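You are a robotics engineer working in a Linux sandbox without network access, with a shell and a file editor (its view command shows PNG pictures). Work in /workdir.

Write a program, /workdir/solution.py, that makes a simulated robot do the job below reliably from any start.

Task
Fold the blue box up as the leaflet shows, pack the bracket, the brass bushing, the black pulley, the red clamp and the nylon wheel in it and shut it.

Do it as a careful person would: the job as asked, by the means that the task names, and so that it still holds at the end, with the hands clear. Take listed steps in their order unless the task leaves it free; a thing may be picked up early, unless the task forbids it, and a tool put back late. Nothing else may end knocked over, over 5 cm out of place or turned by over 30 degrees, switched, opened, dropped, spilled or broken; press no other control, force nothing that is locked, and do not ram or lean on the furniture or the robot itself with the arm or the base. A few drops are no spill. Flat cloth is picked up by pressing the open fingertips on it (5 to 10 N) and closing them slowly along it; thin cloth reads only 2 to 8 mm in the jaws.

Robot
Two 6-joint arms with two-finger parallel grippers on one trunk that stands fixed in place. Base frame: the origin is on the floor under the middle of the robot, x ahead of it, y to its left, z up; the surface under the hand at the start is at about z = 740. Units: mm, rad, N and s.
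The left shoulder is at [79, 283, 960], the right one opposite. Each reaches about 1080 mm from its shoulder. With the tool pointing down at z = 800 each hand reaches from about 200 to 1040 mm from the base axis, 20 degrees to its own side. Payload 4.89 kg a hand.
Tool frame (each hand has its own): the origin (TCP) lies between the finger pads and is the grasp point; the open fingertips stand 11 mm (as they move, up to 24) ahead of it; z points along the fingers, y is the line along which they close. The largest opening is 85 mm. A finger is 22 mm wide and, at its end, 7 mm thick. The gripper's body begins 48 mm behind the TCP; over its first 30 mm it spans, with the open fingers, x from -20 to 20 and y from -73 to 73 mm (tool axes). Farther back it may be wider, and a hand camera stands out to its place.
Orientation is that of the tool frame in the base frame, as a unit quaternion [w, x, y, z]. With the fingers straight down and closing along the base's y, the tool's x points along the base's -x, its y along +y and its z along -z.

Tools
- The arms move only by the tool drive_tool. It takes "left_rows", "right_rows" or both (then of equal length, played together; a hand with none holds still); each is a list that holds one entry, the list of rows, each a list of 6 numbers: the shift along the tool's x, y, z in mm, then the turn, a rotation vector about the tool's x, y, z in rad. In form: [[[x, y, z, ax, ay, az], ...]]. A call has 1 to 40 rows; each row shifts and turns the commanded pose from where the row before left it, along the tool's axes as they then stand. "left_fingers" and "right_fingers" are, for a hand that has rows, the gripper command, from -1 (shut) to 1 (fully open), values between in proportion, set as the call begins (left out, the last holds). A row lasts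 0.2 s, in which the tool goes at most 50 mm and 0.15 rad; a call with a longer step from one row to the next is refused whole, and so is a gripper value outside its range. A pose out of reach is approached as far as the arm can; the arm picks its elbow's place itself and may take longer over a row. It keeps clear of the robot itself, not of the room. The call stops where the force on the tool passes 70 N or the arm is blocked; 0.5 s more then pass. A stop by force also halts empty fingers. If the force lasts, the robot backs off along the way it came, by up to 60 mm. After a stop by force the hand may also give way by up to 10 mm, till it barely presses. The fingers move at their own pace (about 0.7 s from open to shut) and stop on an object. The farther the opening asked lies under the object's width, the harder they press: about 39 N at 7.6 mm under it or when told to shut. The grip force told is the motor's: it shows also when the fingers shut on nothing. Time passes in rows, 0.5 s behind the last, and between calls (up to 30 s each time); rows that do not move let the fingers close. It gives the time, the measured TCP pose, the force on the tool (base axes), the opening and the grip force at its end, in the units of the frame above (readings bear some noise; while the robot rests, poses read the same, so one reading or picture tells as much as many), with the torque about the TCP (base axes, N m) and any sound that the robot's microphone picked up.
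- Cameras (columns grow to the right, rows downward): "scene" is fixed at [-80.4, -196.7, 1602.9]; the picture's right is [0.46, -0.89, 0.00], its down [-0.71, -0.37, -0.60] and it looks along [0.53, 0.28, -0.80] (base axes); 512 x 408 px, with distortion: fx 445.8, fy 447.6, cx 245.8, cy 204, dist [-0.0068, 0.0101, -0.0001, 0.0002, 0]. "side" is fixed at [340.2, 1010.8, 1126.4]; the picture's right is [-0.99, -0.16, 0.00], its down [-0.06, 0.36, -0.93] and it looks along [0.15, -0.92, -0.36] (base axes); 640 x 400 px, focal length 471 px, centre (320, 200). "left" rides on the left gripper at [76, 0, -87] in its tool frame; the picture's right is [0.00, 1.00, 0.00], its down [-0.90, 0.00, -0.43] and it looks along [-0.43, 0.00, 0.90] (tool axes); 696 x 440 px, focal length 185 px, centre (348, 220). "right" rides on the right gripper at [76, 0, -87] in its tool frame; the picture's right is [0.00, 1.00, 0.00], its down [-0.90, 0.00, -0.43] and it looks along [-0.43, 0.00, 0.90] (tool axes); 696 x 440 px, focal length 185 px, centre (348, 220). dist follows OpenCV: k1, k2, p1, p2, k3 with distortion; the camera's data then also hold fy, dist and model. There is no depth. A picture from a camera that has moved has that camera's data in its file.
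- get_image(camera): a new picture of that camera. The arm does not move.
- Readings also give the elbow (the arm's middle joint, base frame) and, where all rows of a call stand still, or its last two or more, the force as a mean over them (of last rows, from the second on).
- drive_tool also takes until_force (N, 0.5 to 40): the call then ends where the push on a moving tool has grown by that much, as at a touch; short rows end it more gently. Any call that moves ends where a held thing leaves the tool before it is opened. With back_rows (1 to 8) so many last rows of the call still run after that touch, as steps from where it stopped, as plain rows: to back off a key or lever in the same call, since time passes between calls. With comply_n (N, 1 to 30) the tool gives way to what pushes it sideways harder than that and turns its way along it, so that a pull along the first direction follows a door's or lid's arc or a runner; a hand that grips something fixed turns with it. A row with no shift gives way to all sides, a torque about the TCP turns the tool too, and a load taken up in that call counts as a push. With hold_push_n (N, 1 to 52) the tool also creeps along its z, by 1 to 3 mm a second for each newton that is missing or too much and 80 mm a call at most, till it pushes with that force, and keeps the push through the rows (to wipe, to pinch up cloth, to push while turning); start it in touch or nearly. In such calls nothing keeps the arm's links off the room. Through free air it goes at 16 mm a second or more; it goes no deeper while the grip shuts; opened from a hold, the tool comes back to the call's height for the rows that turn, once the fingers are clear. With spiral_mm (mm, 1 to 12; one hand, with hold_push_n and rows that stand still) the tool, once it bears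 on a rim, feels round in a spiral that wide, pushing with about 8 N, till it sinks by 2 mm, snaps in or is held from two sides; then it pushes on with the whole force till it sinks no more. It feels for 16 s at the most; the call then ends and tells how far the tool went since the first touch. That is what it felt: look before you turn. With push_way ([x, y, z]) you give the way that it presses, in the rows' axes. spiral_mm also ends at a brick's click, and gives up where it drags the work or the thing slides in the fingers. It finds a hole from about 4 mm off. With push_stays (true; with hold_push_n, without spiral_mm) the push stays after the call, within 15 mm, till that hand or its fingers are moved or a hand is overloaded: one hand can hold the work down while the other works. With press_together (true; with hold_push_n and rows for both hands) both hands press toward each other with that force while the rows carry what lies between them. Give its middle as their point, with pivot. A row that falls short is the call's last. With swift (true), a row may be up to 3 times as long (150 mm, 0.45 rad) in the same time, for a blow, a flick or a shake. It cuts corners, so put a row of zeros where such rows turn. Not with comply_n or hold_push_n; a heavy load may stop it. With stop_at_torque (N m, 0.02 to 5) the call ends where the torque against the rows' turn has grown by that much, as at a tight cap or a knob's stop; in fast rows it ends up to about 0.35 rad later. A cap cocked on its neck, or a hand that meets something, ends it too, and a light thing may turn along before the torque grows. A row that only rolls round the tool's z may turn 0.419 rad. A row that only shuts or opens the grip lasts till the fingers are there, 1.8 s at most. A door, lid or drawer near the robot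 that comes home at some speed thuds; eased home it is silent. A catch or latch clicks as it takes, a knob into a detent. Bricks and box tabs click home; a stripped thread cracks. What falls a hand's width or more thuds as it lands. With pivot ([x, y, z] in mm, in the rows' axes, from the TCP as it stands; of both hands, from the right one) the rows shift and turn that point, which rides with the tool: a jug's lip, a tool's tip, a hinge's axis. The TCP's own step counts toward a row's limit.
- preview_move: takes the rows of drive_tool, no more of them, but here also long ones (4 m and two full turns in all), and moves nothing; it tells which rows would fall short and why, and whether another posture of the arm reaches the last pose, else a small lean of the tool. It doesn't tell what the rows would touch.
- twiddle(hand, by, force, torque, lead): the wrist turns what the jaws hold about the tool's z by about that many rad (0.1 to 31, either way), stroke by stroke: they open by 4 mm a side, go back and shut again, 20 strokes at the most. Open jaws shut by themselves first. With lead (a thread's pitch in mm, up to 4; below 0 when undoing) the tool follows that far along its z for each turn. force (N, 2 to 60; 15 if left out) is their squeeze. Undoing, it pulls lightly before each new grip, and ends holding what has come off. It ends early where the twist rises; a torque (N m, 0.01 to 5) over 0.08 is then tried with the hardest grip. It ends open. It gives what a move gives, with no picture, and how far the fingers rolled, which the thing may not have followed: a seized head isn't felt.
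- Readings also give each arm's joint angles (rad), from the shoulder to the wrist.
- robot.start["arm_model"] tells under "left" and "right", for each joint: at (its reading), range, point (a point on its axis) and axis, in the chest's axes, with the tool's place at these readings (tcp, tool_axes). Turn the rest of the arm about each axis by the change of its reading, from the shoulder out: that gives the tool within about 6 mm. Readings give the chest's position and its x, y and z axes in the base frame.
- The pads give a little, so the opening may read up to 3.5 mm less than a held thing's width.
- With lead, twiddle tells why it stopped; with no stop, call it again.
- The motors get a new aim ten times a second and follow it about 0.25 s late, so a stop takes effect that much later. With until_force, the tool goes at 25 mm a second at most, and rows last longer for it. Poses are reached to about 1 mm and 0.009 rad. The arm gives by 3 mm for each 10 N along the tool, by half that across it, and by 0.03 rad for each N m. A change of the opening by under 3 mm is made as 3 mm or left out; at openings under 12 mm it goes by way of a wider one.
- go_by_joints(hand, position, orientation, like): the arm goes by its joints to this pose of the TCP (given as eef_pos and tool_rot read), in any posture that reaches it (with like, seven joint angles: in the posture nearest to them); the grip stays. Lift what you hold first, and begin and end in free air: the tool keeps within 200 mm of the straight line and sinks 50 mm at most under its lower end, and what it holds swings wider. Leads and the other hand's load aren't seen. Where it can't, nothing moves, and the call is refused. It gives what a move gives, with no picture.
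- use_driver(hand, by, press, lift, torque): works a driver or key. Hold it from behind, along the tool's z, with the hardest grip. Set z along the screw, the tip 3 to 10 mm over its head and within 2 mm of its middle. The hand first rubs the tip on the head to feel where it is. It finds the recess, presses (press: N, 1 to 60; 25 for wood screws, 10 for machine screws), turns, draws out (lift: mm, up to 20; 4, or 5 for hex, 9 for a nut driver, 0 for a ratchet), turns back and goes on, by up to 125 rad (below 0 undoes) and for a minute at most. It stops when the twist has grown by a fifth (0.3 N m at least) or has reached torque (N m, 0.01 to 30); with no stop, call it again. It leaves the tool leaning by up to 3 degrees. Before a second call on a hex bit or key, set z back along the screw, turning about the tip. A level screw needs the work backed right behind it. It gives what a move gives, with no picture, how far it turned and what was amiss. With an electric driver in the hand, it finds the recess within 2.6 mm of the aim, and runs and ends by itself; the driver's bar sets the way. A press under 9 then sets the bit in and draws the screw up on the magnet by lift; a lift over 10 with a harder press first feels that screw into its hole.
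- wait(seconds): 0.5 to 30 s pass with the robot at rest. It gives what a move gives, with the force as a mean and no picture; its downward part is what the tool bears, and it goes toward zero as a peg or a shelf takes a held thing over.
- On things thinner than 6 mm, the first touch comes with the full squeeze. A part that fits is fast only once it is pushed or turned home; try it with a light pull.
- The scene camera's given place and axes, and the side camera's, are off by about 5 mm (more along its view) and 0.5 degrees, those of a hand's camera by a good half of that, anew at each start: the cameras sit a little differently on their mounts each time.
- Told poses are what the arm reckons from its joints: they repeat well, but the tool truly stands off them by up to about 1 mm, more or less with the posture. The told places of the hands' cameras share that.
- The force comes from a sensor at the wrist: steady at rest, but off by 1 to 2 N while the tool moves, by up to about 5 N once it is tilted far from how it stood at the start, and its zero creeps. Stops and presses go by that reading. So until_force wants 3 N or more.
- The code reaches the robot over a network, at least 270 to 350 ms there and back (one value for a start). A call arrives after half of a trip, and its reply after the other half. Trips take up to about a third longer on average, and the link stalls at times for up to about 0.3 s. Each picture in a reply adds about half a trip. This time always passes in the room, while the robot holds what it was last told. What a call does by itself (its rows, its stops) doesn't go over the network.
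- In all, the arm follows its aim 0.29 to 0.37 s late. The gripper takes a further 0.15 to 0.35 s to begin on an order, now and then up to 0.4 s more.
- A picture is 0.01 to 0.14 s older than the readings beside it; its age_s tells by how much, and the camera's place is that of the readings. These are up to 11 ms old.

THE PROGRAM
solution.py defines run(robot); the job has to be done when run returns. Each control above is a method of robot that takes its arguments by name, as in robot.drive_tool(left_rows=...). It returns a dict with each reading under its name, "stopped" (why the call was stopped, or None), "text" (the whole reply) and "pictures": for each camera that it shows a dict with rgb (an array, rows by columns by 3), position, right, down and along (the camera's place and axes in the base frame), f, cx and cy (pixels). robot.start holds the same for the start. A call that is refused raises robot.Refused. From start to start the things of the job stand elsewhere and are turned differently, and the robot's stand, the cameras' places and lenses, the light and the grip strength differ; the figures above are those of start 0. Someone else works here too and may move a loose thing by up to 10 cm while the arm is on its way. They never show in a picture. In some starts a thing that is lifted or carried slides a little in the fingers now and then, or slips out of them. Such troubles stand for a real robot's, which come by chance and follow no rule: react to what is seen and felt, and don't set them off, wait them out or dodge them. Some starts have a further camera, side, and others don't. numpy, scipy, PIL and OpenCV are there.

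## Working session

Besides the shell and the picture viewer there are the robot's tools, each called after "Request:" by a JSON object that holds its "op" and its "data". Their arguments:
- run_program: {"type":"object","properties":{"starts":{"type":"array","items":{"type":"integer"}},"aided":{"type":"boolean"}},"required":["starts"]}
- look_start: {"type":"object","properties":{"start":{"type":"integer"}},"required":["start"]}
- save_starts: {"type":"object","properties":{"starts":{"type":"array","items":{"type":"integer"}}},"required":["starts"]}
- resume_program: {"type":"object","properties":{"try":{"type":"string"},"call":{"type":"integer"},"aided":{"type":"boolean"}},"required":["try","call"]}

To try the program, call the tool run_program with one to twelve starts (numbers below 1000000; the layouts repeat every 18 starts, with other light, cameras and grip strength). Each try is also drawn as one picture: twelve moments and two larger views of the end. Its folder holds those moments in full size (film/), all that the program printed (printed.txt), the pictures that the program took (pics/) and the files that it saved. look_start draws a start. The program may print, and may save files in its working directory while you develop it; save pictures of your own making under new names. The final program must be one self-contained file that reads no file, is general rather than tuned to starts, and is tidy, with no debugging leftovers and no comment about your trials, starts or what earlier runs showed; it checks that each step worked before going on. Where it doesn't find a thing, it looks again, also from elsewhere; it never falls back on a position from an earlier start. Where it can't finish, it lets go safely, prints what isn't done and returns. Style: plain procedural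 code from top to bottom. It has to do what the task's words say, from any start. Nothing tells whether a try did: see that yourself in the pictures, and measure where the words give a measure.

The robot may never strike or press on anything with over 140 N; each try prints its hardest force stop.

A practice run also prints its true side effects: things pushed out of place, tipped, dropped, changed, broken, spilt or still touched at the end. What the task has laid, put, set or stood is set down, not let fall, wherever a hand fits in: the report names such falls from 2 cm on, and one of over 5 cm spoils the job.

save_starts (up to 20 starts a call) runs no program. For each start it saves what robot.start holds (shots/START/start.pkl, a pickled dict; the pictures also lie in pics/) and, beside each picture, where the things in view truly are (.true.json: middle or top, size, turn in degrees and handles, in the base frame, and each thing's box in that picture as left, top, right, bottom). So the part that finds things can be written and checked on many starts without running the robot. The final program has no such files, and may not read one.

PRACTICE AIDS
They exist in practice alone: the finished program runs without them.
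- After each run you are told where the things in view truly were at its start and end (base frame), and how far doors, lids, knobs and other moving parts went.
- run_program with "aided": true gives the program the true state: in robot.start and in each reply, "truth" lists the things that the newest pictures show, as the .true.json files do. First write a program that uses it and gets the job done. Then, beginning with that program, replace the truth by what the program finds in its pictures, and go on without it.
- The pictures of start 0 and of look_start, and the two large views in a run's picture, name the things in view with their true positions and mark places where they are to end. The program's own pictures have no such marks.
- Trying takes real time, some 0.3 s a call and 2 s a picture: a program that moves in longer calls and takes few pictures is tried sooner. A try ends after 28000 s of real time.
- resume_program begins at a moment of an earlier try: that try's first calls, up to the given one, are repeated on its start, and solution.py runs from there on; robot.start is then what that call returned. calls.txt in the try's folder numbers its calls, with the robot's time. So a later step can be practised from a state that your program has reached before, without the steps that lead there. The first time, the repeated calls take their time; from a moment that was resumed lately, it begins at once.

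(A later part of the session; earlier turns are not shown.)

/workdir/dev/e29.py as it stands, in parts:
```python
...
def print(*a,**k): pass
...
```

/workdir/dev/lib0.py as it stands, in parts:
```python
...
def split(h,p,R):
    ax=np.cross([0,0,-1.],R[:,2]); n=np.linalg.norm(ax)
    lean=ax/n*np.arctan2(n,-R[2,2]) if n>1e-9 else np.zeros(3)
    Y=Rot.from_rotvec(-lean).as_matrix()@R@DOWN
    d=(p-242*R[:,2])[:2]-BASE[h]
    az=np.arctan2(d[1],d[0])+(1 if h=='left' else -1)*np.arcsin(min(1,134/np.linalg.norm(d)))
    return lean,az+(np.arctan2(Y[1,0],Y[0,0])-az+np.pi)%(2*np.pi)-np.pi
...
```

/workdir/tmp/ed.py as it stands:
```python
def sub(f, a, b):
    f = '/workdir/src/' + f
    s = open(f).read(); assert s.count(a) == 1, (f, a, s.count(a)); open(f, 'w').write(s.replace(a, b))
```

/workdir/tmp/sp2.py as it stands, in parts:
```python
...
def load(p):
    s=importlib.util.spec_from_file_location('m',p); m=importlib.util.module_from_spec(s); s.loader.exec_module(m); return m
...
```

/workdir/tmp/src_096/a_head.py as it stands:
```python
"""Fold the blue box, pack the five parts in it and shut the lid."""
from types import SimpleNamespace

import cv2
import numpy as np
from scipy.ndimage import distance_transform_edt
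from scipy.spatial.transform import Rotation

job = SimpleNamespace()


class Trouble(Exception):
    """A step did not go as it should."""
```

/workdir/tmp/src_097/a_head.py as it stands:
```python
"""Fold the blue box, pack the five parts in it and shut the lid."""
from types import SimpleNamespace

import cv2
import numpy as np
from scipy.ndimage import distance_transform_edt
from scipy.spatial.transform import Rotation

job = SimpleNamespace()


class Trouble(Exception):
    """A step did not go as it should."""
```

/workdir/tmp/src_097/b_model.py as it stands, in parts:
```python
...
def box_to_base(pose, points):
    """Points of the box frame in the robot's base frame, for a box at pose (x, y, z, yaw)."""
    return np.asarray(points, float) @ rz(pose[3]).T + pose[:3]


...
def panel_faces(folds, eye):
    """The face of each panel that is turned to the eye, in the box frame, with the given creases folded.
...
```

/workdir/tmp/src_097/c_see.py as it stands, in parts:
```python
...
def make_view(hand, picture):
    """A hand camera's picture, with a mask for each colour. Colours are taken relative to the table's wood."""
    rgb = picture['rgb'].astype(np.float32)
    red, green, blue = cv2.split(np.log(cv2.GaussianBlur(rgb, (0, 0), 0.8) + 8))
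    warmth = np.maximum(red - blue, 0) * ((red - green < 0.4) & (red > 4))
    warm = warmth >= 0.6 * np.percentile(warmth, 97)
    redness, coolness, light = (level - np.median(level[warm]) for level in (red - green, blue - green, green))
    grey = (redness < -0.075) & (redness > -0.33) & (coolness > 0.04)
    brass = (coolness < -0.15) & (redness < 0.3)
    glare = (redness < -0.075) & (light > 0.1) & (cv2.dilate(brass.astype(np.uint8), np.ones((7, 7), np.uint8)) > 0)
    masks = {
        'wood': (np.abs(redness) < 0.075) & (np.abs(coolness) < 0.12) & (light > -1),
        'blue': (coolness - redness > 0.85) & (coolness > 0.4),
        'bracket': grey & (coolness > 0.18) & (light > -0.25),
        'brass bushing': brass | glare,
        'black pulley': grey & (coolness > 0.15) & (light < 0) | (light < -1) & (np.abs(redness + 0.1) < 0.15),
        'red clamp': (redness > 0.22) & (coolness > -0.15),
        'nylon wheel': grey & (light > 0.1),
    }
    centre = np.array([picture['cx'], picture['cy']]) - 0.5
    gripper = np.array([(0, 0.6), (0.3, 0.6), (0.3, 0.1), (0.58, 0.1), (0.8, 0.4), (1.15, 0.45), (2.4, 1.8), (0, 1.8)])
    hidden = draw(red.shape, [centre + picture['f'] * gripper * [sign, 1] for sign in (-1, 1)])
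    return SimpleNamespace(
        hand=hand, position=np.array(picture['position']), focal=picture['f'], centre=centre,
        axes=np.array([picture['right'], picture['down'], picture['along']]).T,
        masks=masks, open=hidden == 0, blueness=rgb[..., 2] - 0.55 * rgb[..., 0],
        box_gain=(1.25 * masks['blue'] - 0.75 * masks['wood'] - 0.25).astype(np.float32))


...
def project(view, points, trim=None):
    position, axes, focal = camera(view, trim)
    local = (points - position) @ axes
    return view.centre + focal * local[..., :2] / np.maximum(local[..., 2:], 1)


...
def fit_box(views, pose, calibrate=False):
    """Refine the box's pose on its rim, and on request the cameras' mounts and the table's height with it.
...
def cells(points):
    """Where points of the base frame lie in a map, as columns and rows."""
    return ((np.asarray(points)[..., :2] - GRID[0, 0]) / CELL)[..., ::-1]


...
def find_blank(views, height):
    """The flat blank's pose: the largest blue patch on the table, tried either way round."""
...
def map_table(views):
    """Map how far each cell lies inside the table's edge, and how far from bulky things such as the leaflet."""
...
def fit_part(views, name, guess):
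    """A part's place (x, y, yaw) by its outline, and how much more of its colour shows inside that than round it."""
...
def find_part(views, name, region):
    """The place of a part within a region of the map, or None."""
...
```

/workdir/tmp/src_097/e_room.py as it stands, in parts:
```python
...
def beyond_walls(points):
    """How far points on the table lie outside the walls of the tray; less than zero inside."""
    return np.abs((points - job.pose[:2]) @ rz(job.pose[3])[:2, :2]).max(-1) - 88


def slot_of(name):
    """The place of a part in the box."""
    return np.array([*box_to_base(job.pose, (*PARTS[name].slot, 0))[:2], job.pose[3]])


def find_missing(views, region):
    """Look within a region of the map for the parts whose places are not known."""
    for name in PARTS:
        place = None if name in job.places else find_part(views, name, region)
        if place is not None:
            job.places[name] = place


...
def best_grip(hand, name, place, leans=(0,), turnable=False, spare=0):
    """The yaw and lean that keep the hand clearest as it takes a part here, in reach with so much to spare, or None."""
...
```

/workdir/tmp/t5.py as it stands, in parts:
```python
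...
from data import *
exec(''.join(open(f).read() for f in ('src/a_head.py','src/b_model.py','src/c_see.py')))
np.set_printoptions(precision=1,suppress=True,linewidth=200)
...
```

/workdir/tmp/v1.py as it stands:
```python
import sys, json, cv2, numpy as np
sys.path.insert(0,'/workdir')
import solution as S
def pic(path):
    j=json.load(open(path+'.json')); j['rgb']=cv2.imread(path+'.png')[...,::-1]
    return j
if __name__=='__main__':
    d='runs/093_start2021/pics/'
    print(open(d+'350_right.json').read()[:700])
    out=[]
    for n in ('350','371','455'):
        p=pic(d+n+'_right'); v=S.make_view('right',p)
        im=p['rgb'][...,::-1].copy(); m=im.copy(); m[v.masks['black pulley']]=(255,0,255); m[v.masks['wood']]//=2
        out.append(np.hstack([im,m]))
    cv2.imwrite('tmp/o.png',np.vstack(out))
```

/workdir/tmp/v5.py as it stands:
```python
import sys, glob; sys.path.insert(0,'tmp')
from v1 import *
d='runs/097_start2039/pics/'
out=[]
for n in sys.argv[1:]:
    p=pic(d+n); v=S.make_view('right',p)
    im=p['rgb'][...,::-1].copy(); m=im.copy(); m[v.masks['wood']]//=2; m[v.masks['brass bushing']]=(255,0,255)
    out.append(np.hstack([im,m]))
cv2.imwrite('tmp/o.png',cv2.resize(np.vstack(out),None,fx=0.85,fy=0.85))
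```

```bash
cd /workdir && python tmp/v5.py 327_right 329_right 348_right && cat runs/097_start2039/printed.txt; ls runs/097_start2039; ls runs/097_start2039/pics | grep png | tail -40
```

```text
While packing the brass bushing: the brass bushing is not seen in the box
While packing the brass bushing: something lies in the way of the fingers
While packing the brass bushing: something lies in the way of the fingers
While packing the brass bushing: something lies in the way of the fingers
While packing the brass bushing: something lies in the way of the fingers
While packing the brass bushing: something lies in the way of the fingers
Not done: packing the brass bushing, packing the black pulley, packing the red clamp, packing the nylon wheel, shutting the lid
calls.txt
film
film.png
pics
printed.txt
solution.py
333_left.png
335_left.png
337_left.png
340_right.png
343_right.png
345_right.png
348_right.png
350_right.png
356_left.png
358_left.png
360_left.png
364_right.png
366_right.png
368_right.png
371_right.png
373_right.png
379_left.png
381_left.png
384_left.png
387_right.png
389_right.png
391_right.png
394_right.png
396_right.png
402_left.png
405_left.png
407_left.png
410_right.png
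412_right.png
414_right.png
417_right.png
419_right.png
425_left.png
428_left.png
430_left.png
433_right.png
435_right.png
437_right.png
440_right.png
442_right.png
```

View /workdir/tmp/o.png

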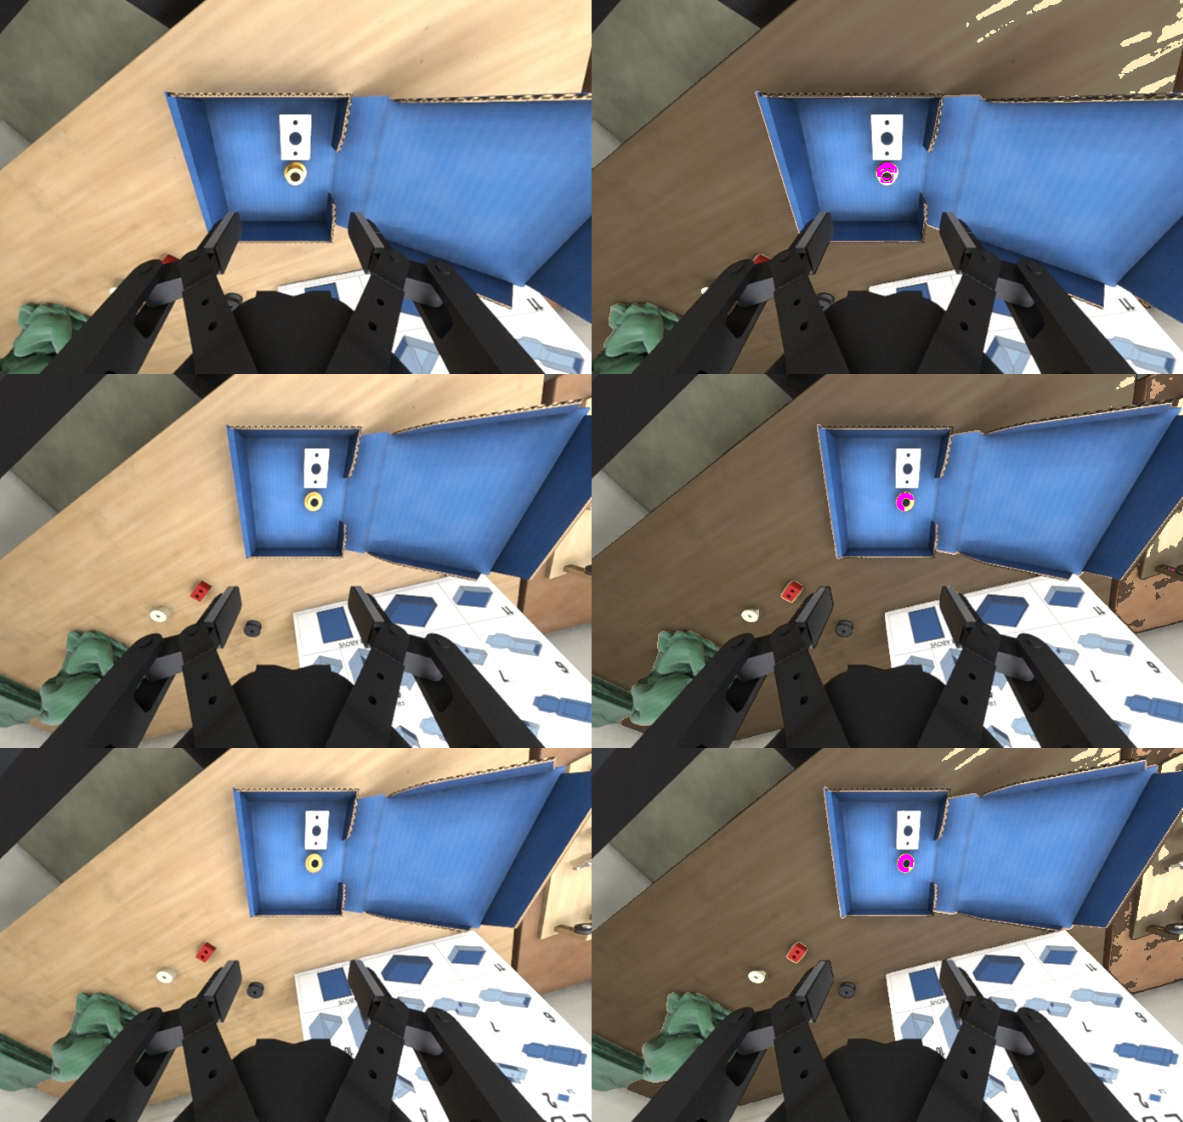

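```bash
cd /workdir && cat tmp/v4.py; sed -n 320,400p runs/097_start2039/calls.txt | cut -c1-260
```

```text
# every box-from-above picture of the full runs: which parts are "found" near the box where none truly is?
import sys, glob, re; sys.path.insert(0,'tmp')
from v1 import *
J=S.job
from multiprocessing import Pool
def one(run):
    d=run+'/pics/'
    names=[p.split('/')[-1][:-4] for p in sorted(glob.glob(d+'*.png'))]
    names=[n for n in names if not n.startswith('000')]
    J.__dict__.update(pose=np.array([0.,0,740,0]),felt=False,folds={},locked=set(),places={},trim={h:np.zeros(7) for h in ('left','right')})
    views=[S.make_view(n.split('_')[1],pic(d+n)) for n in names[:6]]
    J.pose,ag=S.fit_box(views,S.find_blank(views,740),calibrate=True); S.map_table(views)
    region=(J.inside>6)&(J.room>8)&(np.min([np.linalg.norm(S.GRID-b,axis=2) for b in ([79,283],[79,-283])],axis=0)<1015)
    log=[]
    _f=S.fit_part
    def f(v,n,g):
        r=_f(v,n,g); log.append((n,r[0],r[1])); return r
    S.fit_part=f
    S.find_missing(views,region)
    S.fit_part=_f
    s=run[-4:]+' '
    for n in S.PARTS:
        own=[m for k,p,m in log if k==n and np.linalg.norm(p[:2]-J.places[n][:2])<8]
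        oth=[m for k,p,m in log if k==n and np.linalg.norm(p[:2]-J.places[n][:2])>=8]
        s+=f"{n.split()[-1]} {max(own):.2f}/{max(oth+[0]):.2f}  "
    return s
with Pool(4) as p:
    for s in p.map(one,sorted(glob.glob('runs/09[36]_*'))): print(s)
320 898.8 s drive_tool
321 904.3 s drive_tool
322 904.7 s get_image
323 908.5 s drive_tool
324 908.9 s get_image
325 911.0 s drive_tool
326 912.8 s drive_tool
327 915.0 s drive_tool
328 919.0 s drive_tool
329 922.5 s drive_tool
330 922.9 s get_image
331 926.6 s drive_tool
332 927.0 s get_image
333 931.5 s drive_tool
334 931.9 s get_image
335 936.0 s drive_tool
336 939.6 s drive_tool
337 939.9 s get_image
338 943.7 s drive_tool
339 944.0 s get_image
340 948.6 s drive_tool
341 949.0 s get_image
342 953.1 s drive_tool
343 958.4 s drive_tool
344 958.9 s get_image
345 962.7 s drive_tool
346 963.0 s get_image
347 965.1 s drive_tool
348 967.0 s drive_tool
349 969.1 s drive_tool
350 973.0 s drive_tool
351 976.6 s drive_tool
352 976.9 s get_image
353 980.6 s drive_tool
354 981.0 s get_image
355 985.5 s drive_tool
356 985.8 s get_image
357 990.0 s drive_tool
358 993.6 s drive_tool
359 994.0 s get_image
360 997.7 s drive_tool
361 998.1 s get_image
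362 1002.6 s drive_tool
363 1002.9 s get_image
364 1007.1 s drive_tool
365 1012.6 s drive_tool
366 1012.9 s get_image
367 1017.0 s drive_tool
368 1017.3 s get_image
369 1019.4 s drive_tool
370 1021.1 s drive_tool
371 1023.3 s drive_tool
372 1027.2 s drive_tool
373 1030.8 s drive_tool
374 1031.2 s get_image
375 1035.1 s drive_tool
376 1035.5 s get_image
377 1040.1 s drive_tool
378 1040.5 s get_image
379 1044.7 s drive_tool
380 1048.2 s drive_tool
381 1048.6 s get_image
382 1052.3 s drive_tool
383 1052.7 s get_image
384 1057.2 s drive_tool
385 1057.5 s get_image
386 1061.7 s drive_tool
387 1067.0 s drive_tool
388 1067.3 s get_image
389 1071.1 s drive_tool
390 1071.5 s get_image
391 1073.6 s drive_tool
392 1075.4 s drive_tool
393 1077.6 s drive_tool
394 1081.5 s drive_tool
```

```bash
cd /workdir && python - <<'E'
import cv2, numpy as np
d='runs/097_start2039/pics/'
ims=[cv2.imread(d+n+'_right.png') for n in ('350','373','396','419')]
ims=[cv2.resize(i[60:360,198:498],None,fx=1.6,fy=1.6,interpolation=cv2.INTER_CUBIC) for i in ims]
cv2.imwrite('tmp/o.png',np.vstack([np.hstack(ims[:2]),np.hstack(ims[2:])]))
E
```

```text
(no output)
```

View /workdir/tmp/o.png

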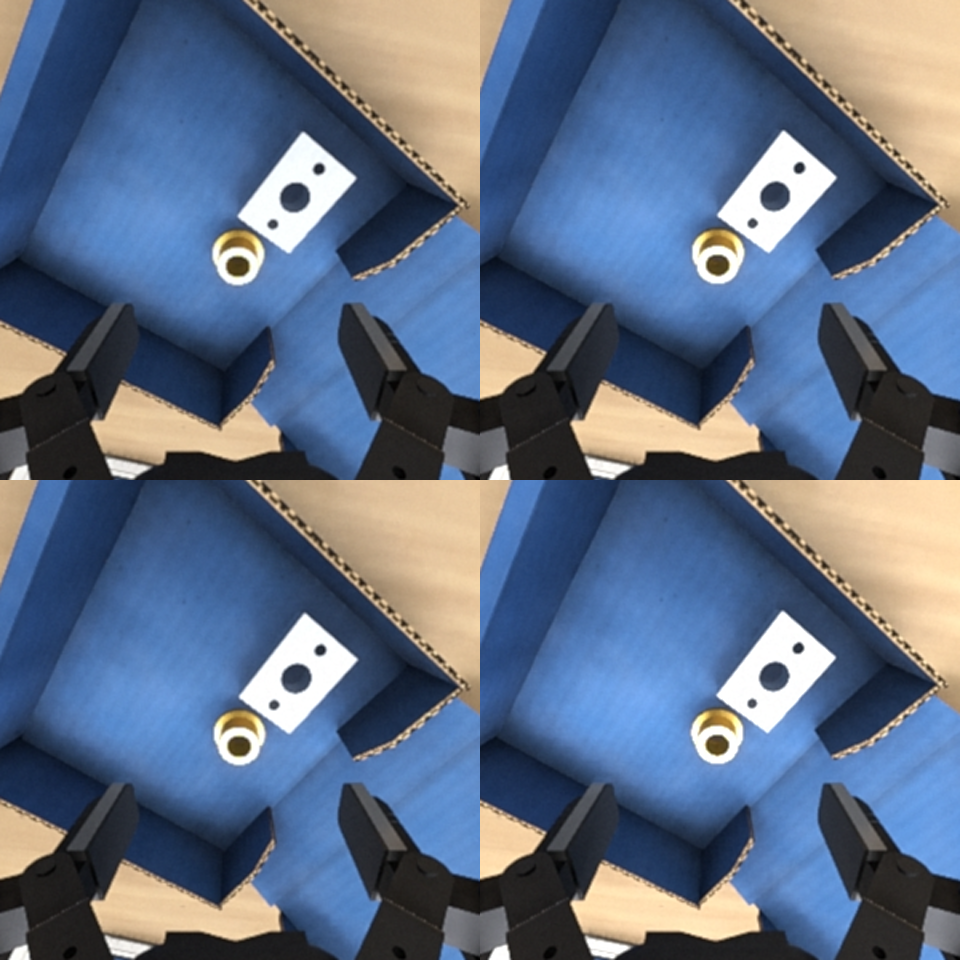

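```bash
cd /workdir && cat > tmp/v6.py <<'E'
import sys, glob, re; sys.path.insert(0,'tmp')
from v1 import *
J=S.job
run=sys.argv[1]
d=run+'/pics/'
names=[p.split('/')[-1][:-4] for p in sorted(glob.glob(d+'*.png'))]
names=[n for n in names if not n.startswith('000')]
J.__dict__.update(pose=np.array([0.,0,740,0]),felt=False,folds={},locked=set(),places={},trim={h:np.zeros(7) for h in ('left','right')},base={'left':np.array([79,283.]),'right':np.array([79,-283.])})
views=[S.make_view(n.split('_')[1],pic(d+n)) for n in names[:6]]
J.pose,ag=S.fit_box(views,S.find_blank(views,740),calibrate=True); S.map_table(views)
print(J.pose, ag)
im=np.dstack([np.clip(J.room*3,0,255),np.clip(J.inside*3,0,255),(J.room==0)*255]).astype(np.uint8)
pose=np.array([428,74,J.pose[2],-27.])
for f in S.panel_faces({},500*S.UP).values():
    cv2.polylines(im,[S.cells(S.box_to_base(pose,f)).astype(np.int32)],True,(0,0,0))
im=cv2.resize(im[::-1,::-1],None,fx=2,fy=2,interpolation=cv2.INTER_NEAREST)
ps=np.vstack([np.hstack([cv2.resize(cv2.imread(d+n+'.png'),None,fx=.4,fy=.4) for n in names[k:k+3]]) for k in (0,3)])
out=np.zeros((im.shape[0]+ps.shape[0],max(im.shape[1],ps.shape[1]),3),np.uint8)
out[:im.shape[0],:im.shape[1]]=im; out[im.shape[0]:,:ps.shape[1]]=ps
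cv2.imwrite('tmp/o.png',out)
J.pose=pose; J.locked={'x'}
region=(J.inside>6)&(J.room>8)
J.places={'bracket':S.slot_of('bracket')}
J.folds={'back wall':33}
vs=[S.make_view('right',pic(d+n+'_right')) for n in ('327','329','348','350')]
for v in vs:
    print(S.fit_part([v],'brass bushing',np.array([444,101.])))
vs=[S.make_view(n.split('_')[1],pic(d+n)) for n in ('333_left','335_left','337_left','340_right','343_right','345_right')]
S.find_missing([S.make_view('right',pic(d+'348_right'))],region&(S.beyond_walls(S.GRID)<60))
S.find_missing(vs,region)
print(J.places)
print(S.best_grip('right','brass bushing',J.places['brass bushing']))
E
python tmp/v6.py runs/097_start2039
```

```text
[418.5364222   66.5384971  739.77210602 -21.40426996] 1280
(array([444.5,  99. ,   0. ]), 0.5256379962192818)
(array([443.5, 101. ,   0. ]), 0.4694748522288372)
(array([443.5, 101. ,   0. ]), 0.5761002042295276)
(array([445.5,  99. ,   0. ]), 0.6020236151086169)
{'bracket': array([399.75938283, 124.30375276, -27.        ]), 'brass bushing': array([442.5, 100. ,   0. ]), 'black pulley': array([ 654. , -169.5,    0. ]), 'red clamp': array([ 499.5, -209.5,  -66. ]), 'nylon wheel': array([ 506.5, -339. ,    0. ])}
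(np.float64(-30.0), 0)
```

View /workdir/tmp/o.png

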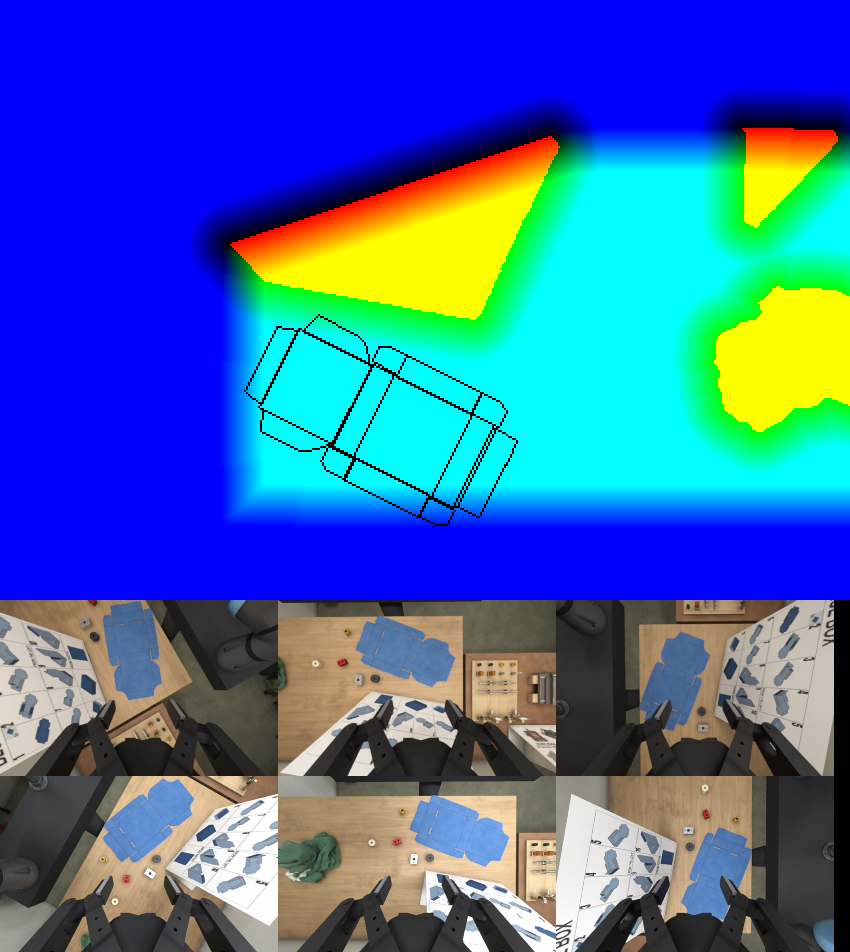

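```bash
cd /workdir && cat dev/debug.py; cat build.sh; python - <<'E'
import json, numpy as np
for n in ('327','329','348','350','373'):
    j=json.load(open(f'runs/097_start2039/pics/{n}_right.json'))
    print(n, np.round(j['position']), np.degrees(np.arctan2(-j['right'][0], j['right'][1])))
E
```

```text
# ---- development logging
import traceback as _tb, pickle as _pk
np.set_printoptions(precision=1, suppress=True, linewidth=220)
_f = open('log.txt', 'w', buffering=1); _T = {}; _n = [0]
def L(*a): print(*a, file=_f)
def _where(): return '>'.join(f.name for f in _tb.extract_stack() if f.name in globals() and f.name not in ('run', 'move', 'play', 'drive', 'travel', '_where', 'wrap') and not f.name.startswith('_'))
class _R:
    def __init__(s, r): s.r = r; s.start = r.start; s.Refused = r.Refused
    def wait(s, **k): _n[0] += 1; return s.r.wait(**k)
    def drive_tool(s, **k):
        _n[0] += 1; r = job.reply = s.r.drive_tool(**k)
        for h in OTHER:
            if h + '_rows' in k:
                p, R = reading(h); w = r[h + '_grip_width']
                L(f"#{_n[0]} {r['t']:.0f}s {_where()} {h[0].upper()}", base_to_box(job.pose, p + R[:, 2] * tip_ahead(w)), 'F', np.array(r[h + '_wrist_force']) @ rz(job.pose[3]), 'w', w, r['stopped'] or '', r.get('heard') or '', 'SHORT' if 'out of reach' in r['text'] else '')
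        return r
    def get_image(s, **k):
        _n[0] += 1; g = s.r.get_image(**k); t = g.get('truth') or []
        for x in t['things'] if isinstance(t, dict) else t: _T[x['name']] = x
        L(f'#{_n[0]} PIC', k['camera'], _where()); return g
def _truth():
    b = _T.get('blue box')
    if not b: return ''
    return f"err {job.pose[[0, 1, 3]] - [*b['centre'][:2], b['yaw']]} true " + ' '.join(f"{''.join(w[0] for w in k[9:].split())}={v['now']:.0f}" for k, v in _T.items() if k.startswith('blue box') and abs(v.get('now', 0)) > 1.5)
def _after(name, text):
    f = globals()[name]
    def _g(*a, **k):
        try: return f(*a, **k)
        finally: L('==', name, *[x for x in a if isinstance(x, str)], text(*a))
    globals()[name] = _g
_pose = lambda *a: f"{job.pose} {_truth()}"
_after('inspect', lambda h, y, *c: f"{[job.folds.get(n) for n in c]} {_pose()}")
_after('lid_angle', lambda: f"{job.folds.get('lid')} {_pose()}")
_after('slide_box', lambda: f"goal {job.goal} {_pose()}")
_after('survey', lambda: f"{_pose()} {job.places}")
_after('calibrate', lambda: f"{_pose()} {job.trim}")
_after('take', lambda h, n, *a: f"{job.places.get(n)}")
STEPS[0] = (STEPS[0][0], calibrate)
def _state(): return {k: v for k, v in job.__dict__.items() if k not in ('robot', 'reply')}
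def _snap(k, title, f):
    def _g(*a):
        L('== STEP', k, title, 'after call', _n[0]); _pk.dump((k, _state()), open(f'snap_{_n[0]}.pkl', 'wb')); return f(*a)
    return _g
STEPS = [(s[0], _snap(k, s[0], s[1]), *s[2:]) for k, s in enumerate(STEPS)]
def _resume(robot, state, first, last=99):
    job.__dict__.update(state); job.robot = _R(robot); job.reply = robot.start
    for title, step, *arguments in STEPS[first:last]:
        try: step(*arguments)
        except Trouble as t: print(title, t); L('== TROUBLE', t); return
_run = run
def run(robot):
    try: _run(_R(robot))
    finally: _pk.dump({k: v for k, v in job.__dict__.items() if k not in ('robot', 'reply')}, open('job.pkl', 'wb'))
#!/bin/sh
cd /workdir; cat src/*.py > solution.py; [ "$1" = d ] && cat dev/debug.py >> solution.py; python -c "import ast;ast.parse(open('solution.py').read())"; wc -l solution.py
327 [374. 136. 954.] -26.94170509509612
329 [ 407.   83. 1041.] -26.95711331950945
348 [ 423.   72. 1066.] -27.123666686056488
350 [368.  89. 910.] 9.75339552715042
373 [369.  88. 910.] 10.10190885701387
```

```bash
cd /workdir && cat > tmp/v7.py <<'E'
import sys, glob, re; sys.path.insert(0,'tmp')
from v1 import *
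J=S.job
run='runs/097_start2039'
d=run+'/pics/'
names=[p.split('/')[-1][:-4] for p in sorted(glob.glob(d+'*.png'))]
names=[n for n in names if not n.startswith('000')]
print(names[:45])
V=lambda n: S.make_view(n.split('_')[1],pic(d+n))
J.__dict__.update(pose=np.array([0.,0,740,0]),felt=False,folds={},locked=set(),places={},trim={h:np.zeros(7) for h in ('left','right')},base={'left':np.array([79,283.]),'right':np.array([79,-283.])})
views=[V(n) for n in names[:6]]
J.pose,ag=S.fit_box(views,S.find_blank(views,740),calibrate=True); S.map_table(views)
print(J.trim)
_f=S.fit_part
def f(v,n,g):
    r=_f(v,n,g); print('  fit',n,g,r); return r
S.fit_part=f
J.pose=np.array([428,74,J.pose[2],-27.]); J.locked={'x'}
region=(J.inside>6)&(J.room>8)
J.places={'bracket':S.slot_of('bracket')}
for n in ('327','329'): print(n,S.find_part([V(n+'_right')],'brass bushing',S.beyond_walls(S.GRID)<-13))
vs=[V(n) for n in ('333_left','335_left','337_left','340_right','343_right','345_right')]
S.find_missing([V('348_right')],region&(S.beyond_walls(S.GRID)<60))
S.find_missing(vs,region)
print(J.places)
print(S.best_grip('right','brass bushing',J.places['brass bushing']))
for p in ([444.5,99,0],[443,102,0],[443,101,0],[446,100,0]): print(S.best_grip('right','brass bushing',np.array(p)))
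E
python tmp/v7.py; python -c "
import pickle,glob
s=pickle.load(open(glob.glob('shots/*/start.pkl')[0],'rb')); print(s['arm_model']['right']['point'][0])"
```

```text
['007_left', '010_left', '012_left', '017_right', '019_right', '022_right', '026_right', '056_left', '058_left', '061_left', '064_left', '066_left', '072_right', '074_right', '077_right', '079_right', '101_left', '121_left', '147_right', '178_right', '185_right', '207_left', '210_right', '231_right', '251_left', '270_left', '289_left', '298_right', '301_right', '312_right', '315_right', '327_right', '329_right', '333_left', '335_left', '337_left', '340_right', '343_right', '345_right', '348_right', '350_right', '356_left', '358_left', '360_left', '364_right']
{'left': array([-3.48357887,  0.31898135, -1.10320865,  0.03154806, -0.0655779 ,
        0.68084047, -0.40112558]), 'right': array([-0.6474465 ,  0.87629399, -1.10000829,  0.29733696,  0.03142455,
        0.40357762, -0.56476681])}
  fit brass bushing [436. 100.] (array([446.,  98.,   0.]), 0.46639678963672204)
327 None
  fit brass bushing [436.  96.] (array([443., 100.,   0.]), 0.4789759848506585)
329 None
  fit brass bushing [440. 100.] (array([442.5, 100. ,   0. ]), 0.589261854326218)
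  fit black pulley [252.  20.] (array([224.,  16.,   0.]), 0.6472963483146068)
  fit black pulley [520. 128.] (array([546., 126.,   0.]), 0.10939136125654449)
  fit black pulley [400. 192.] (array([408., 188.,   0.]), 0.10702456935853519)
  fit nylon wheel [380. 128.] (array([392., 126.,   0.]), 0.266870677895653)
  fit nylon wheel [412. 108.] (array([404., 120.,   0.]), 0.1724877648407479)
  fit black pulley [ 652. -168.] (array([ 654. , -169.5,    0. ]), 0.7808118982592036)
  fit black pulley [1028. -800.] (array([1050.5, -834.5,    0. ]), 0.6022345470621332)
  fit black pulley [1032. -540.] (array([1064. , -539.5,    0. ]), 0.290004105090312)
  fit red clamp [ 500. -204.] (array([ 499.5, -209.5,  -66. ]), 0.8349952756968347)
  fit nylon wheel [ 504. -344.] (array([ 506.5, -339. ,    0. ]), 0.733568383939378)
  fit nylon wheel [380. 128.] (array([392., 126.,   0.]), 0.21226857822972245)
  fit nylon wheel [412. 108.] (array([406.5, 120.5,   0. ]), 0.24586341675261936)
{'bracket': array([399.75938283, 124.30375276, -27.        ]), 'brass bushing': array([442.5, 100. ,   0. ]), 'black pulley': array([ 654. , -169.5,    0. ]), 'red clamp': array([ 499.5, -209.5,  -66. ]), 'nylon wheel': array([ 506.5, -339. ,    0. ])}
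(np.float64(-30.0), 0)
(np.float64(-60.0), 0)
(np.int64(-30), 0)
(np.int64(-30), 0)
(np.int64(-60), 0)
[60.0, -420.0, 0.0]
```

```bash
cd /workdir && cp -r src tmp/src_097b && cat > tmp/v8.py <<'E'
# match values of the looks after setting down (and of close looks on the table)
import sys, glob, re; sys.path.insert(0,'tmp')
from v1 import *
J=S.job
from multiprocessing import Pool
def one(run):
    d=run+'/pics/'
    names=[p.split('/')[-1][:-4] for p in sorted(glob.glob(d+'*.png'))]
    names=[n for n in names if not n.startswith('000')]
    J.__dict__.update(pose=np.array([0.,0,740,0]),felt=False,folds={},locked=set(),places={},trim={h:np.zeros(7) for h in ('left','right')})
    V=lambda n: S.make_view(n.split('_')[1],pic(d+n))
    views=[V(n) for n in names[:6]]
    J.pose,ag=S.fit_box(views,S.find_blank(views,740),calibrate=True)
    out=[]
    for n in names[6:]:
        j=json.load(open(d+n+'.json'))
        z=j['position'][2]-J.pose[2]
        if not (205<z<222 or 160<z<177) or j['along'][2]>-0.89 or j['along'][2]<-0.915: continue
        v=V(n); right=np.array(j['right']); fwd=np.array([right[1],-right[0],0]); tcp=np.array(j['position'])+76*fwd
        px=S.project(v,np.array([*tcp[:2],J.pose[2]])).astype(int)
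        blue=v.masks['blue'][px[1]-35:px[1]+35,px[0]-35:px[0]+35].mean()
        fits={k:S.fit_part([v],k,tcp) for k in S.PARTS}
        fits={k:f for k,f in fits.items() if np.linalg.norm(f[0][:2]-tcp[:2])<9}
        if fits:
            k=max(fits,key=lambda k:fits[k][1])
            out.append((run[5:],n,'box' if z>200 else 'close',blue>0.4,k,fits[k][1]))
    return out
with Pool(4) as p:
    R=sum(p.map(one,sorted(glob.glob('runs/09[367]_*')+glob.glob('runs/083_*'))),[])
import pickle; pickle.dump(R,open(sys.argv[1],'wb'))
for kind in (('box',True),('close',False),('close',True)):
    for k in S.PARTS:
        m=sorted((round(r[5],2),r[0],r[1]) for r in R if r[2:4]==kind and r[4]==k and r[5]>0.2)
        if m: print(kind,k,len(m),'median',m[len(m)//2][0],m[:4])
E
time python tmp/v8.py tmp/m0.pkl
```

```text
('box', True) bracket 38 median 0.75 [(0.69, '083_start1011', '305_right'), (0.71, '083_start1016', '363_right'), (0.71, '093_start2020', '319_right'), (0.71, '096_start2033', '334_right')]
('box', True) brass bushing 39 median 0.78 [(0.52, '083_start1011', '320_right'), (0.52, '093_start2018', '360_right'), (0.52, '097_start2039', '327_right'), (0.53, '097_start2041', '349_right')]
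('box', True) black pulley 38 median 0.88 [(0.8, '083_start1011', '335_right'), (0.86, '093_start2018', '374_right'), (0.86, '093_start2020', '351_right'), (0.86, '097_start2035', '389_right')]
('box', True) red clamp 38 median 0.89 [(0.85, '083_start1009', '446_right'), (0.85, '083_start1014', '422_right'), (0.85, '083_start1016', '410_right'), (0.85, '093_start2020', '366_right')]
('box', True) nylon wheel 39 median 0.81 [(0.34, '083_start1008', '374_right'), (0.76, '093_start2022', '438_right'), (0.78, '083_start1011', '392_right'), (0.78, '097_start2042', '422_right')]
('close', False) bracket 50 median 0.81 [(0.75, '093_start2020', '307_right'), (0.78, '097_start2042', '352_right'), (0.79, '083_start1009', '391_right'), (0.79, '083_start1014', '066_right')]
('close', False) brass bushing 64 median 0.88 [(0.77, '093_start2018', '039_right'), (0.82, '083_start1011', '308_right'), (0.83, '096_start2031', '025_right'), (0.84, '083_start1009', '039_right')]
('close', False) black pulley 64 median 0.93 [(0.9, '083_start1014', '023_right'), (0.9, '083_start1014', '396_right'), (0.9, '097_start2041', '026_right'), (0.9, '097_start2041', '352_right')]
('close', False) red clamp 52 median 0.91 [(0.87, '097_start2042', '396_right'), (0.88, '083_start1016', '399_right'), (0.88, '083_start1017', '377_right'), (0.88, '096_start2027', '330_right')]
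('close', False) nylon wheel 64 median 0.83 [(0.25, '096_start2033', '320_right'), (0.77, '097_start2038', '424_right'), (0.78, '083_start1014', '425_right'), (0.78, '093_start2022', '426_right')]
('close', True) brass bushing 5 median 0.55 [(0.51, '097_start2039', '419_right'), (0.53, '097_start2039', '373_right'), (0.55, '097_start2039', '442_right'), (0.58, '097_start2039', '396_right')]
real	1m2.629s
user	1m51.985s
sys	0m2.347s
```

```bash
cd /workdir && python - <<'E'
import sys; sys.path.insert(0,'tmp')
from ed import sub
sub('a_head.py','from scipy.ndimage import distance_transform_edt','from scipy.ndimage import binary_fill_holes, distance_transform_edt')
sub('c_see.py',"""    brass = (coolness < -0.15) & (redness < 0.3)
    glare = (redness < -0.075) & (light > 0.1) & (cv2.dilate(brass.astype(np.uint8), np.ones((7, 7), np.uint8)) > 0)
""","""    card = (coolness - redness > 0.85) & (coolness > 0.4)
    brass = (coolness < -0.15) & (redness < 0.3)
    # Where brass shines it is as pale as white or as the wood; the latter can be told only on the card.
    shine = (redness < -0.075) & (light > 0.1) | binary_fill_holes(card) & ~card
    shine &= cv2.dilate(brass.astype(np.uint8), np.ones((9, 9), np.uint8)) > 0
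""")
sub('c_see.py',"""        'blue': (coolness - redness > 0.85) & (coolness > 0.4),""","""        'blue': card,""")
sub('c_see.py',"brass | glare","brass | shine")
E
./build.sh && time python tmp/v8.py tmp/m1.pkl; python tmp/v5.py 327_right 329_right 350_right
```

```text
1305 solution.py
('box', True) bracket 38 median 0.75 [(0.69, '083_start1011', '305_right'), (0.71, '083_start1016', '363_right'), (0.71, '093_start2020', '319_right'), (0.71, '096_start2033', '334_right')]
('box', True) brass bushing 39 median 0.69 [(0.56, '096_start2032', '395_right'), (0.58, '083_start1016', '378_right'), (0.58, '097_start2036', '346_right'), (0.59, '093_start2021', '347_right')]
('box', True) black pulley 38 median 0.88 [(0.8, '083_start1011', '335_right'), (0.86, '093_start2018', '374_right'), (0.86, '093_start2020', '351_right'), (0.86, '097_start2035', '389_right')]
('box', True) red clamp 38 median 0.89 [(0.85, '083_start1009', '446_right'), (0.85, '083_start1014', '422_right'), (0.85, '083_start1016', '410_right'), (0.85, '093_start2020', '366_right')]
('box', True) nylon wheel 39 median 0.81 [(0.34, '083_start1008', '374_right'), (0.76, '093_start2022', '438_right'), (0.78, '083_start1011', '392_right'), (0.78, '097_start2042', '422_right')]
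('close', False) bracket 50 median 0.81 [(0.75, '093_start2020', '307_right'), (0.78, '097_start2042', '352_right'), (0.79, '083_start1009', '391_right'), (0.79, '083_start1014', '066_right')]
('close', False) brass bushing 64 median 0.88 [(0.79, '093_start2018', '039_right'), (0.81, '096_start2031', '025_right'), (0.82, '083_start1011', '308_right'), (0.83, '096_start2030', '040_right')]
('close', False) black pulley 64 median 0.93 [(0.9, '083_start1014', '023_right'), (0.9, '083_start1014', '396_right'), (0.9, '097_start2041', '026_right'), (0.9, '097_start2041', '352_right')]
('close', False) red clamp 52 median 0.91 [(0.87, '097_start2042', '396_right'), (0.88, '083_start1016', '399_right'), (0.88, '083_start1017', '377_right'), (0.88, '096_start2027', '330_right')]
('close', False) nylon wheel 64 median 0.83 [(0.25, '096_start2033', '320_right'), (0.77, '097_start2038', '424_right'), (0.78, '083_start1014', '425_right'), (0.78, '093_start2022', '426_right')]
('close', True) brass bushing 5 median 0.8 [(0.78, '097_start2039', '442_right'), (0.79, '097_start2039', '350_right'), (0.8, '097_start2039', '373_right'), (0.8, '097_start2039', '396_right')]
real	1m9.829s
user	2m6.331s
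sys	0m1.974s
```

View /workdir/tmp/o.png

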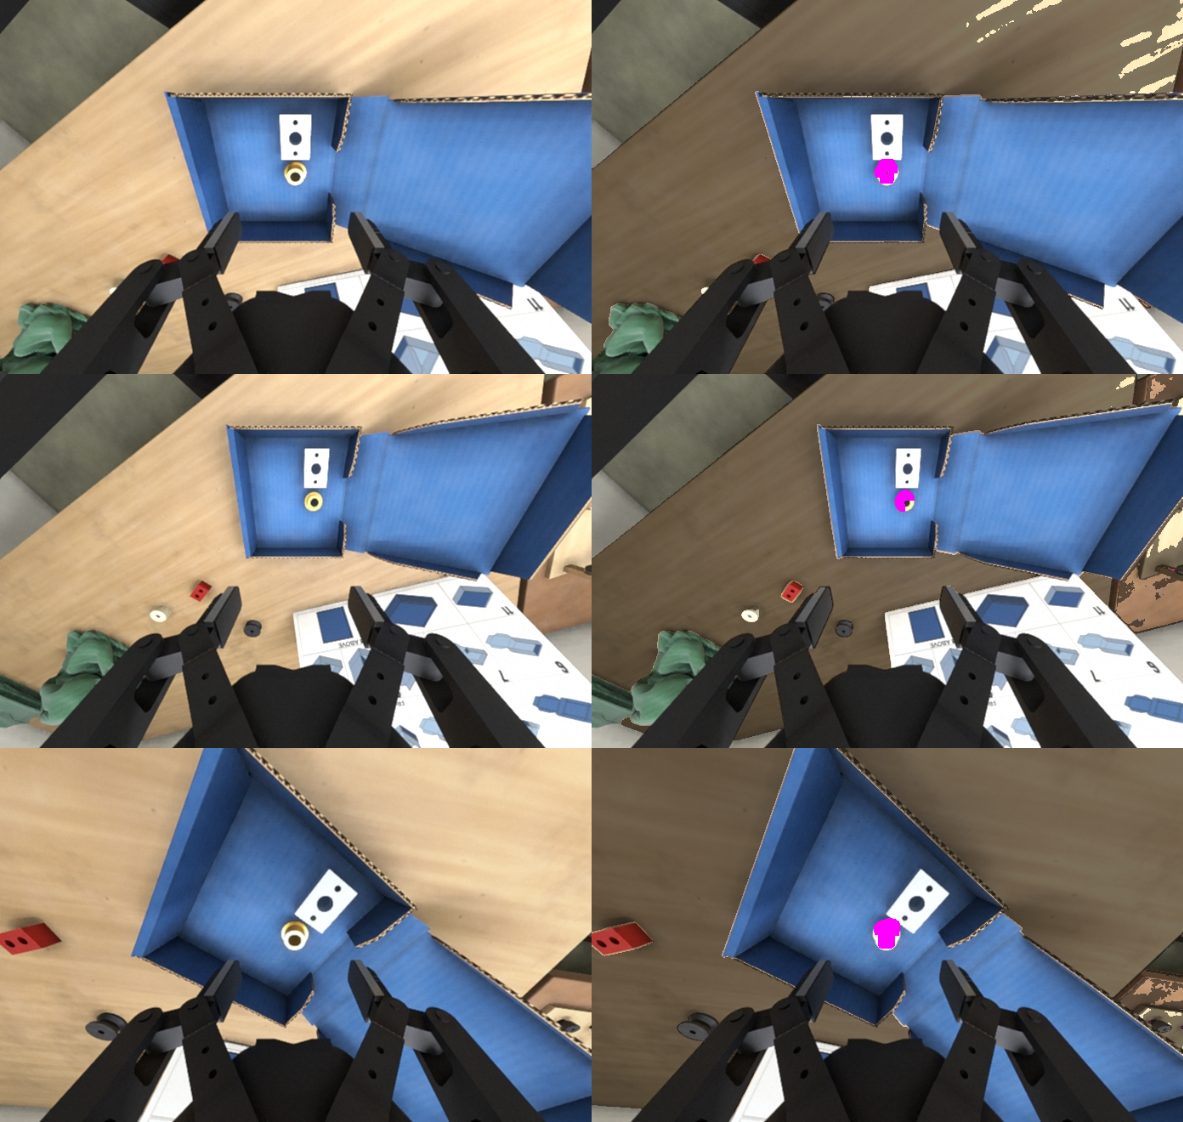

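```bash
cd /workdir && python - <<'E'
import sys; sys.path.insert(0,'tmp')
from ed import sub
sub('c_see.py',"binary_fill_holes(card) & ~card","binary_fill_holes(card) & (coolness < 0.1)")
E
./build.sh && python tmp/v8.py tmp/m2.pkl | grep brass; python - <<'E'
import pickle
for f in ('m0','m1','m2'):
    R=pickle.load(open(f'/workdir/tmp/{f}.pkl','rb'))
    print(f, sorted(round(r[5],2) for r in R if r[2]=='box' and r[4]=='brass bushing' and r[5]>0.2))
E
```

```text
1305 solution.py
('box', True) brass bushing 39 median 0.82 [(0.72, '083_start1016', '378_right'), (0.74, '083_start1011', '320_right'), (0.75, '083_start1014', '393_right'), (0.75, '083_start1015', '318_right')]
('close', False) brass bushing 64 median 0.88 [(0.79, '093_start2018', '039_right'), (0.81, '096_start2031', '025_right'), (0.82, '083_start1011', '308_right'), (0.83, '096_start2030', '040_right')]
('close', True) brass bushing 5 median 0.78 [(0.75, '097_start2039', '419_right'), (0.78, '097_start2039', '373_right'), (0.78, '097_start2039', '442_right'), (0.79, '097_start2039', '350_right')]
m0 [0.52, 0.52, 0.52, 0.53, 0.63, 0.68, 0.69, 0.7, 0.73, 0.73, 0.73, 0.73, 0.74, 0.74, 0.75, 0.75, 0.77, 0.77, 0.78, 0.78, 0.78, 0.78, 0.78, 0.79, 0.79, 0.79, 0.79, 0.8, 0.8, 0.81, 0.81, 0.82, 0.82, 0.82, 0.83, 0.84, 0.84, 0.84, 0.84]
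m1 [0.56, 0.58, 0.58, 0.59, 0.6, 0.6, 0.61, 0.61, 0.62, 0.63, 0.63, 0.64, 0.65, 0.66, 0.67, 0.67, 0.68, 0.68, 0.69, 0.69, 0.7, 0.71, 0.71, 0.71, 0.72, 0.72, 0.73, 0.73, 0.73, 0.73, 0.73, 0.74, 0.74, 0.75, 0.76, 0.76, 0.76, 0.77, 0.8]
m2 [0.72, 0.74, 0.75, 0.75, 0.75, 0.76, 0.77, 0.77, 0.78, 0.78, 0.78, 0.78, 0.78, 0.79, 0.79, 0.79, 0.79, 0.8, 0.82, 0.82, 0.82, 0.83, 0.83, 0.83, 0.83, 0.83, 0.84, 0.84, 0.84, 0.85, 0.85, 0.85, 0.85, 0.85, 0.85, 0.85, 0.86, 0.86, 0.87]
```

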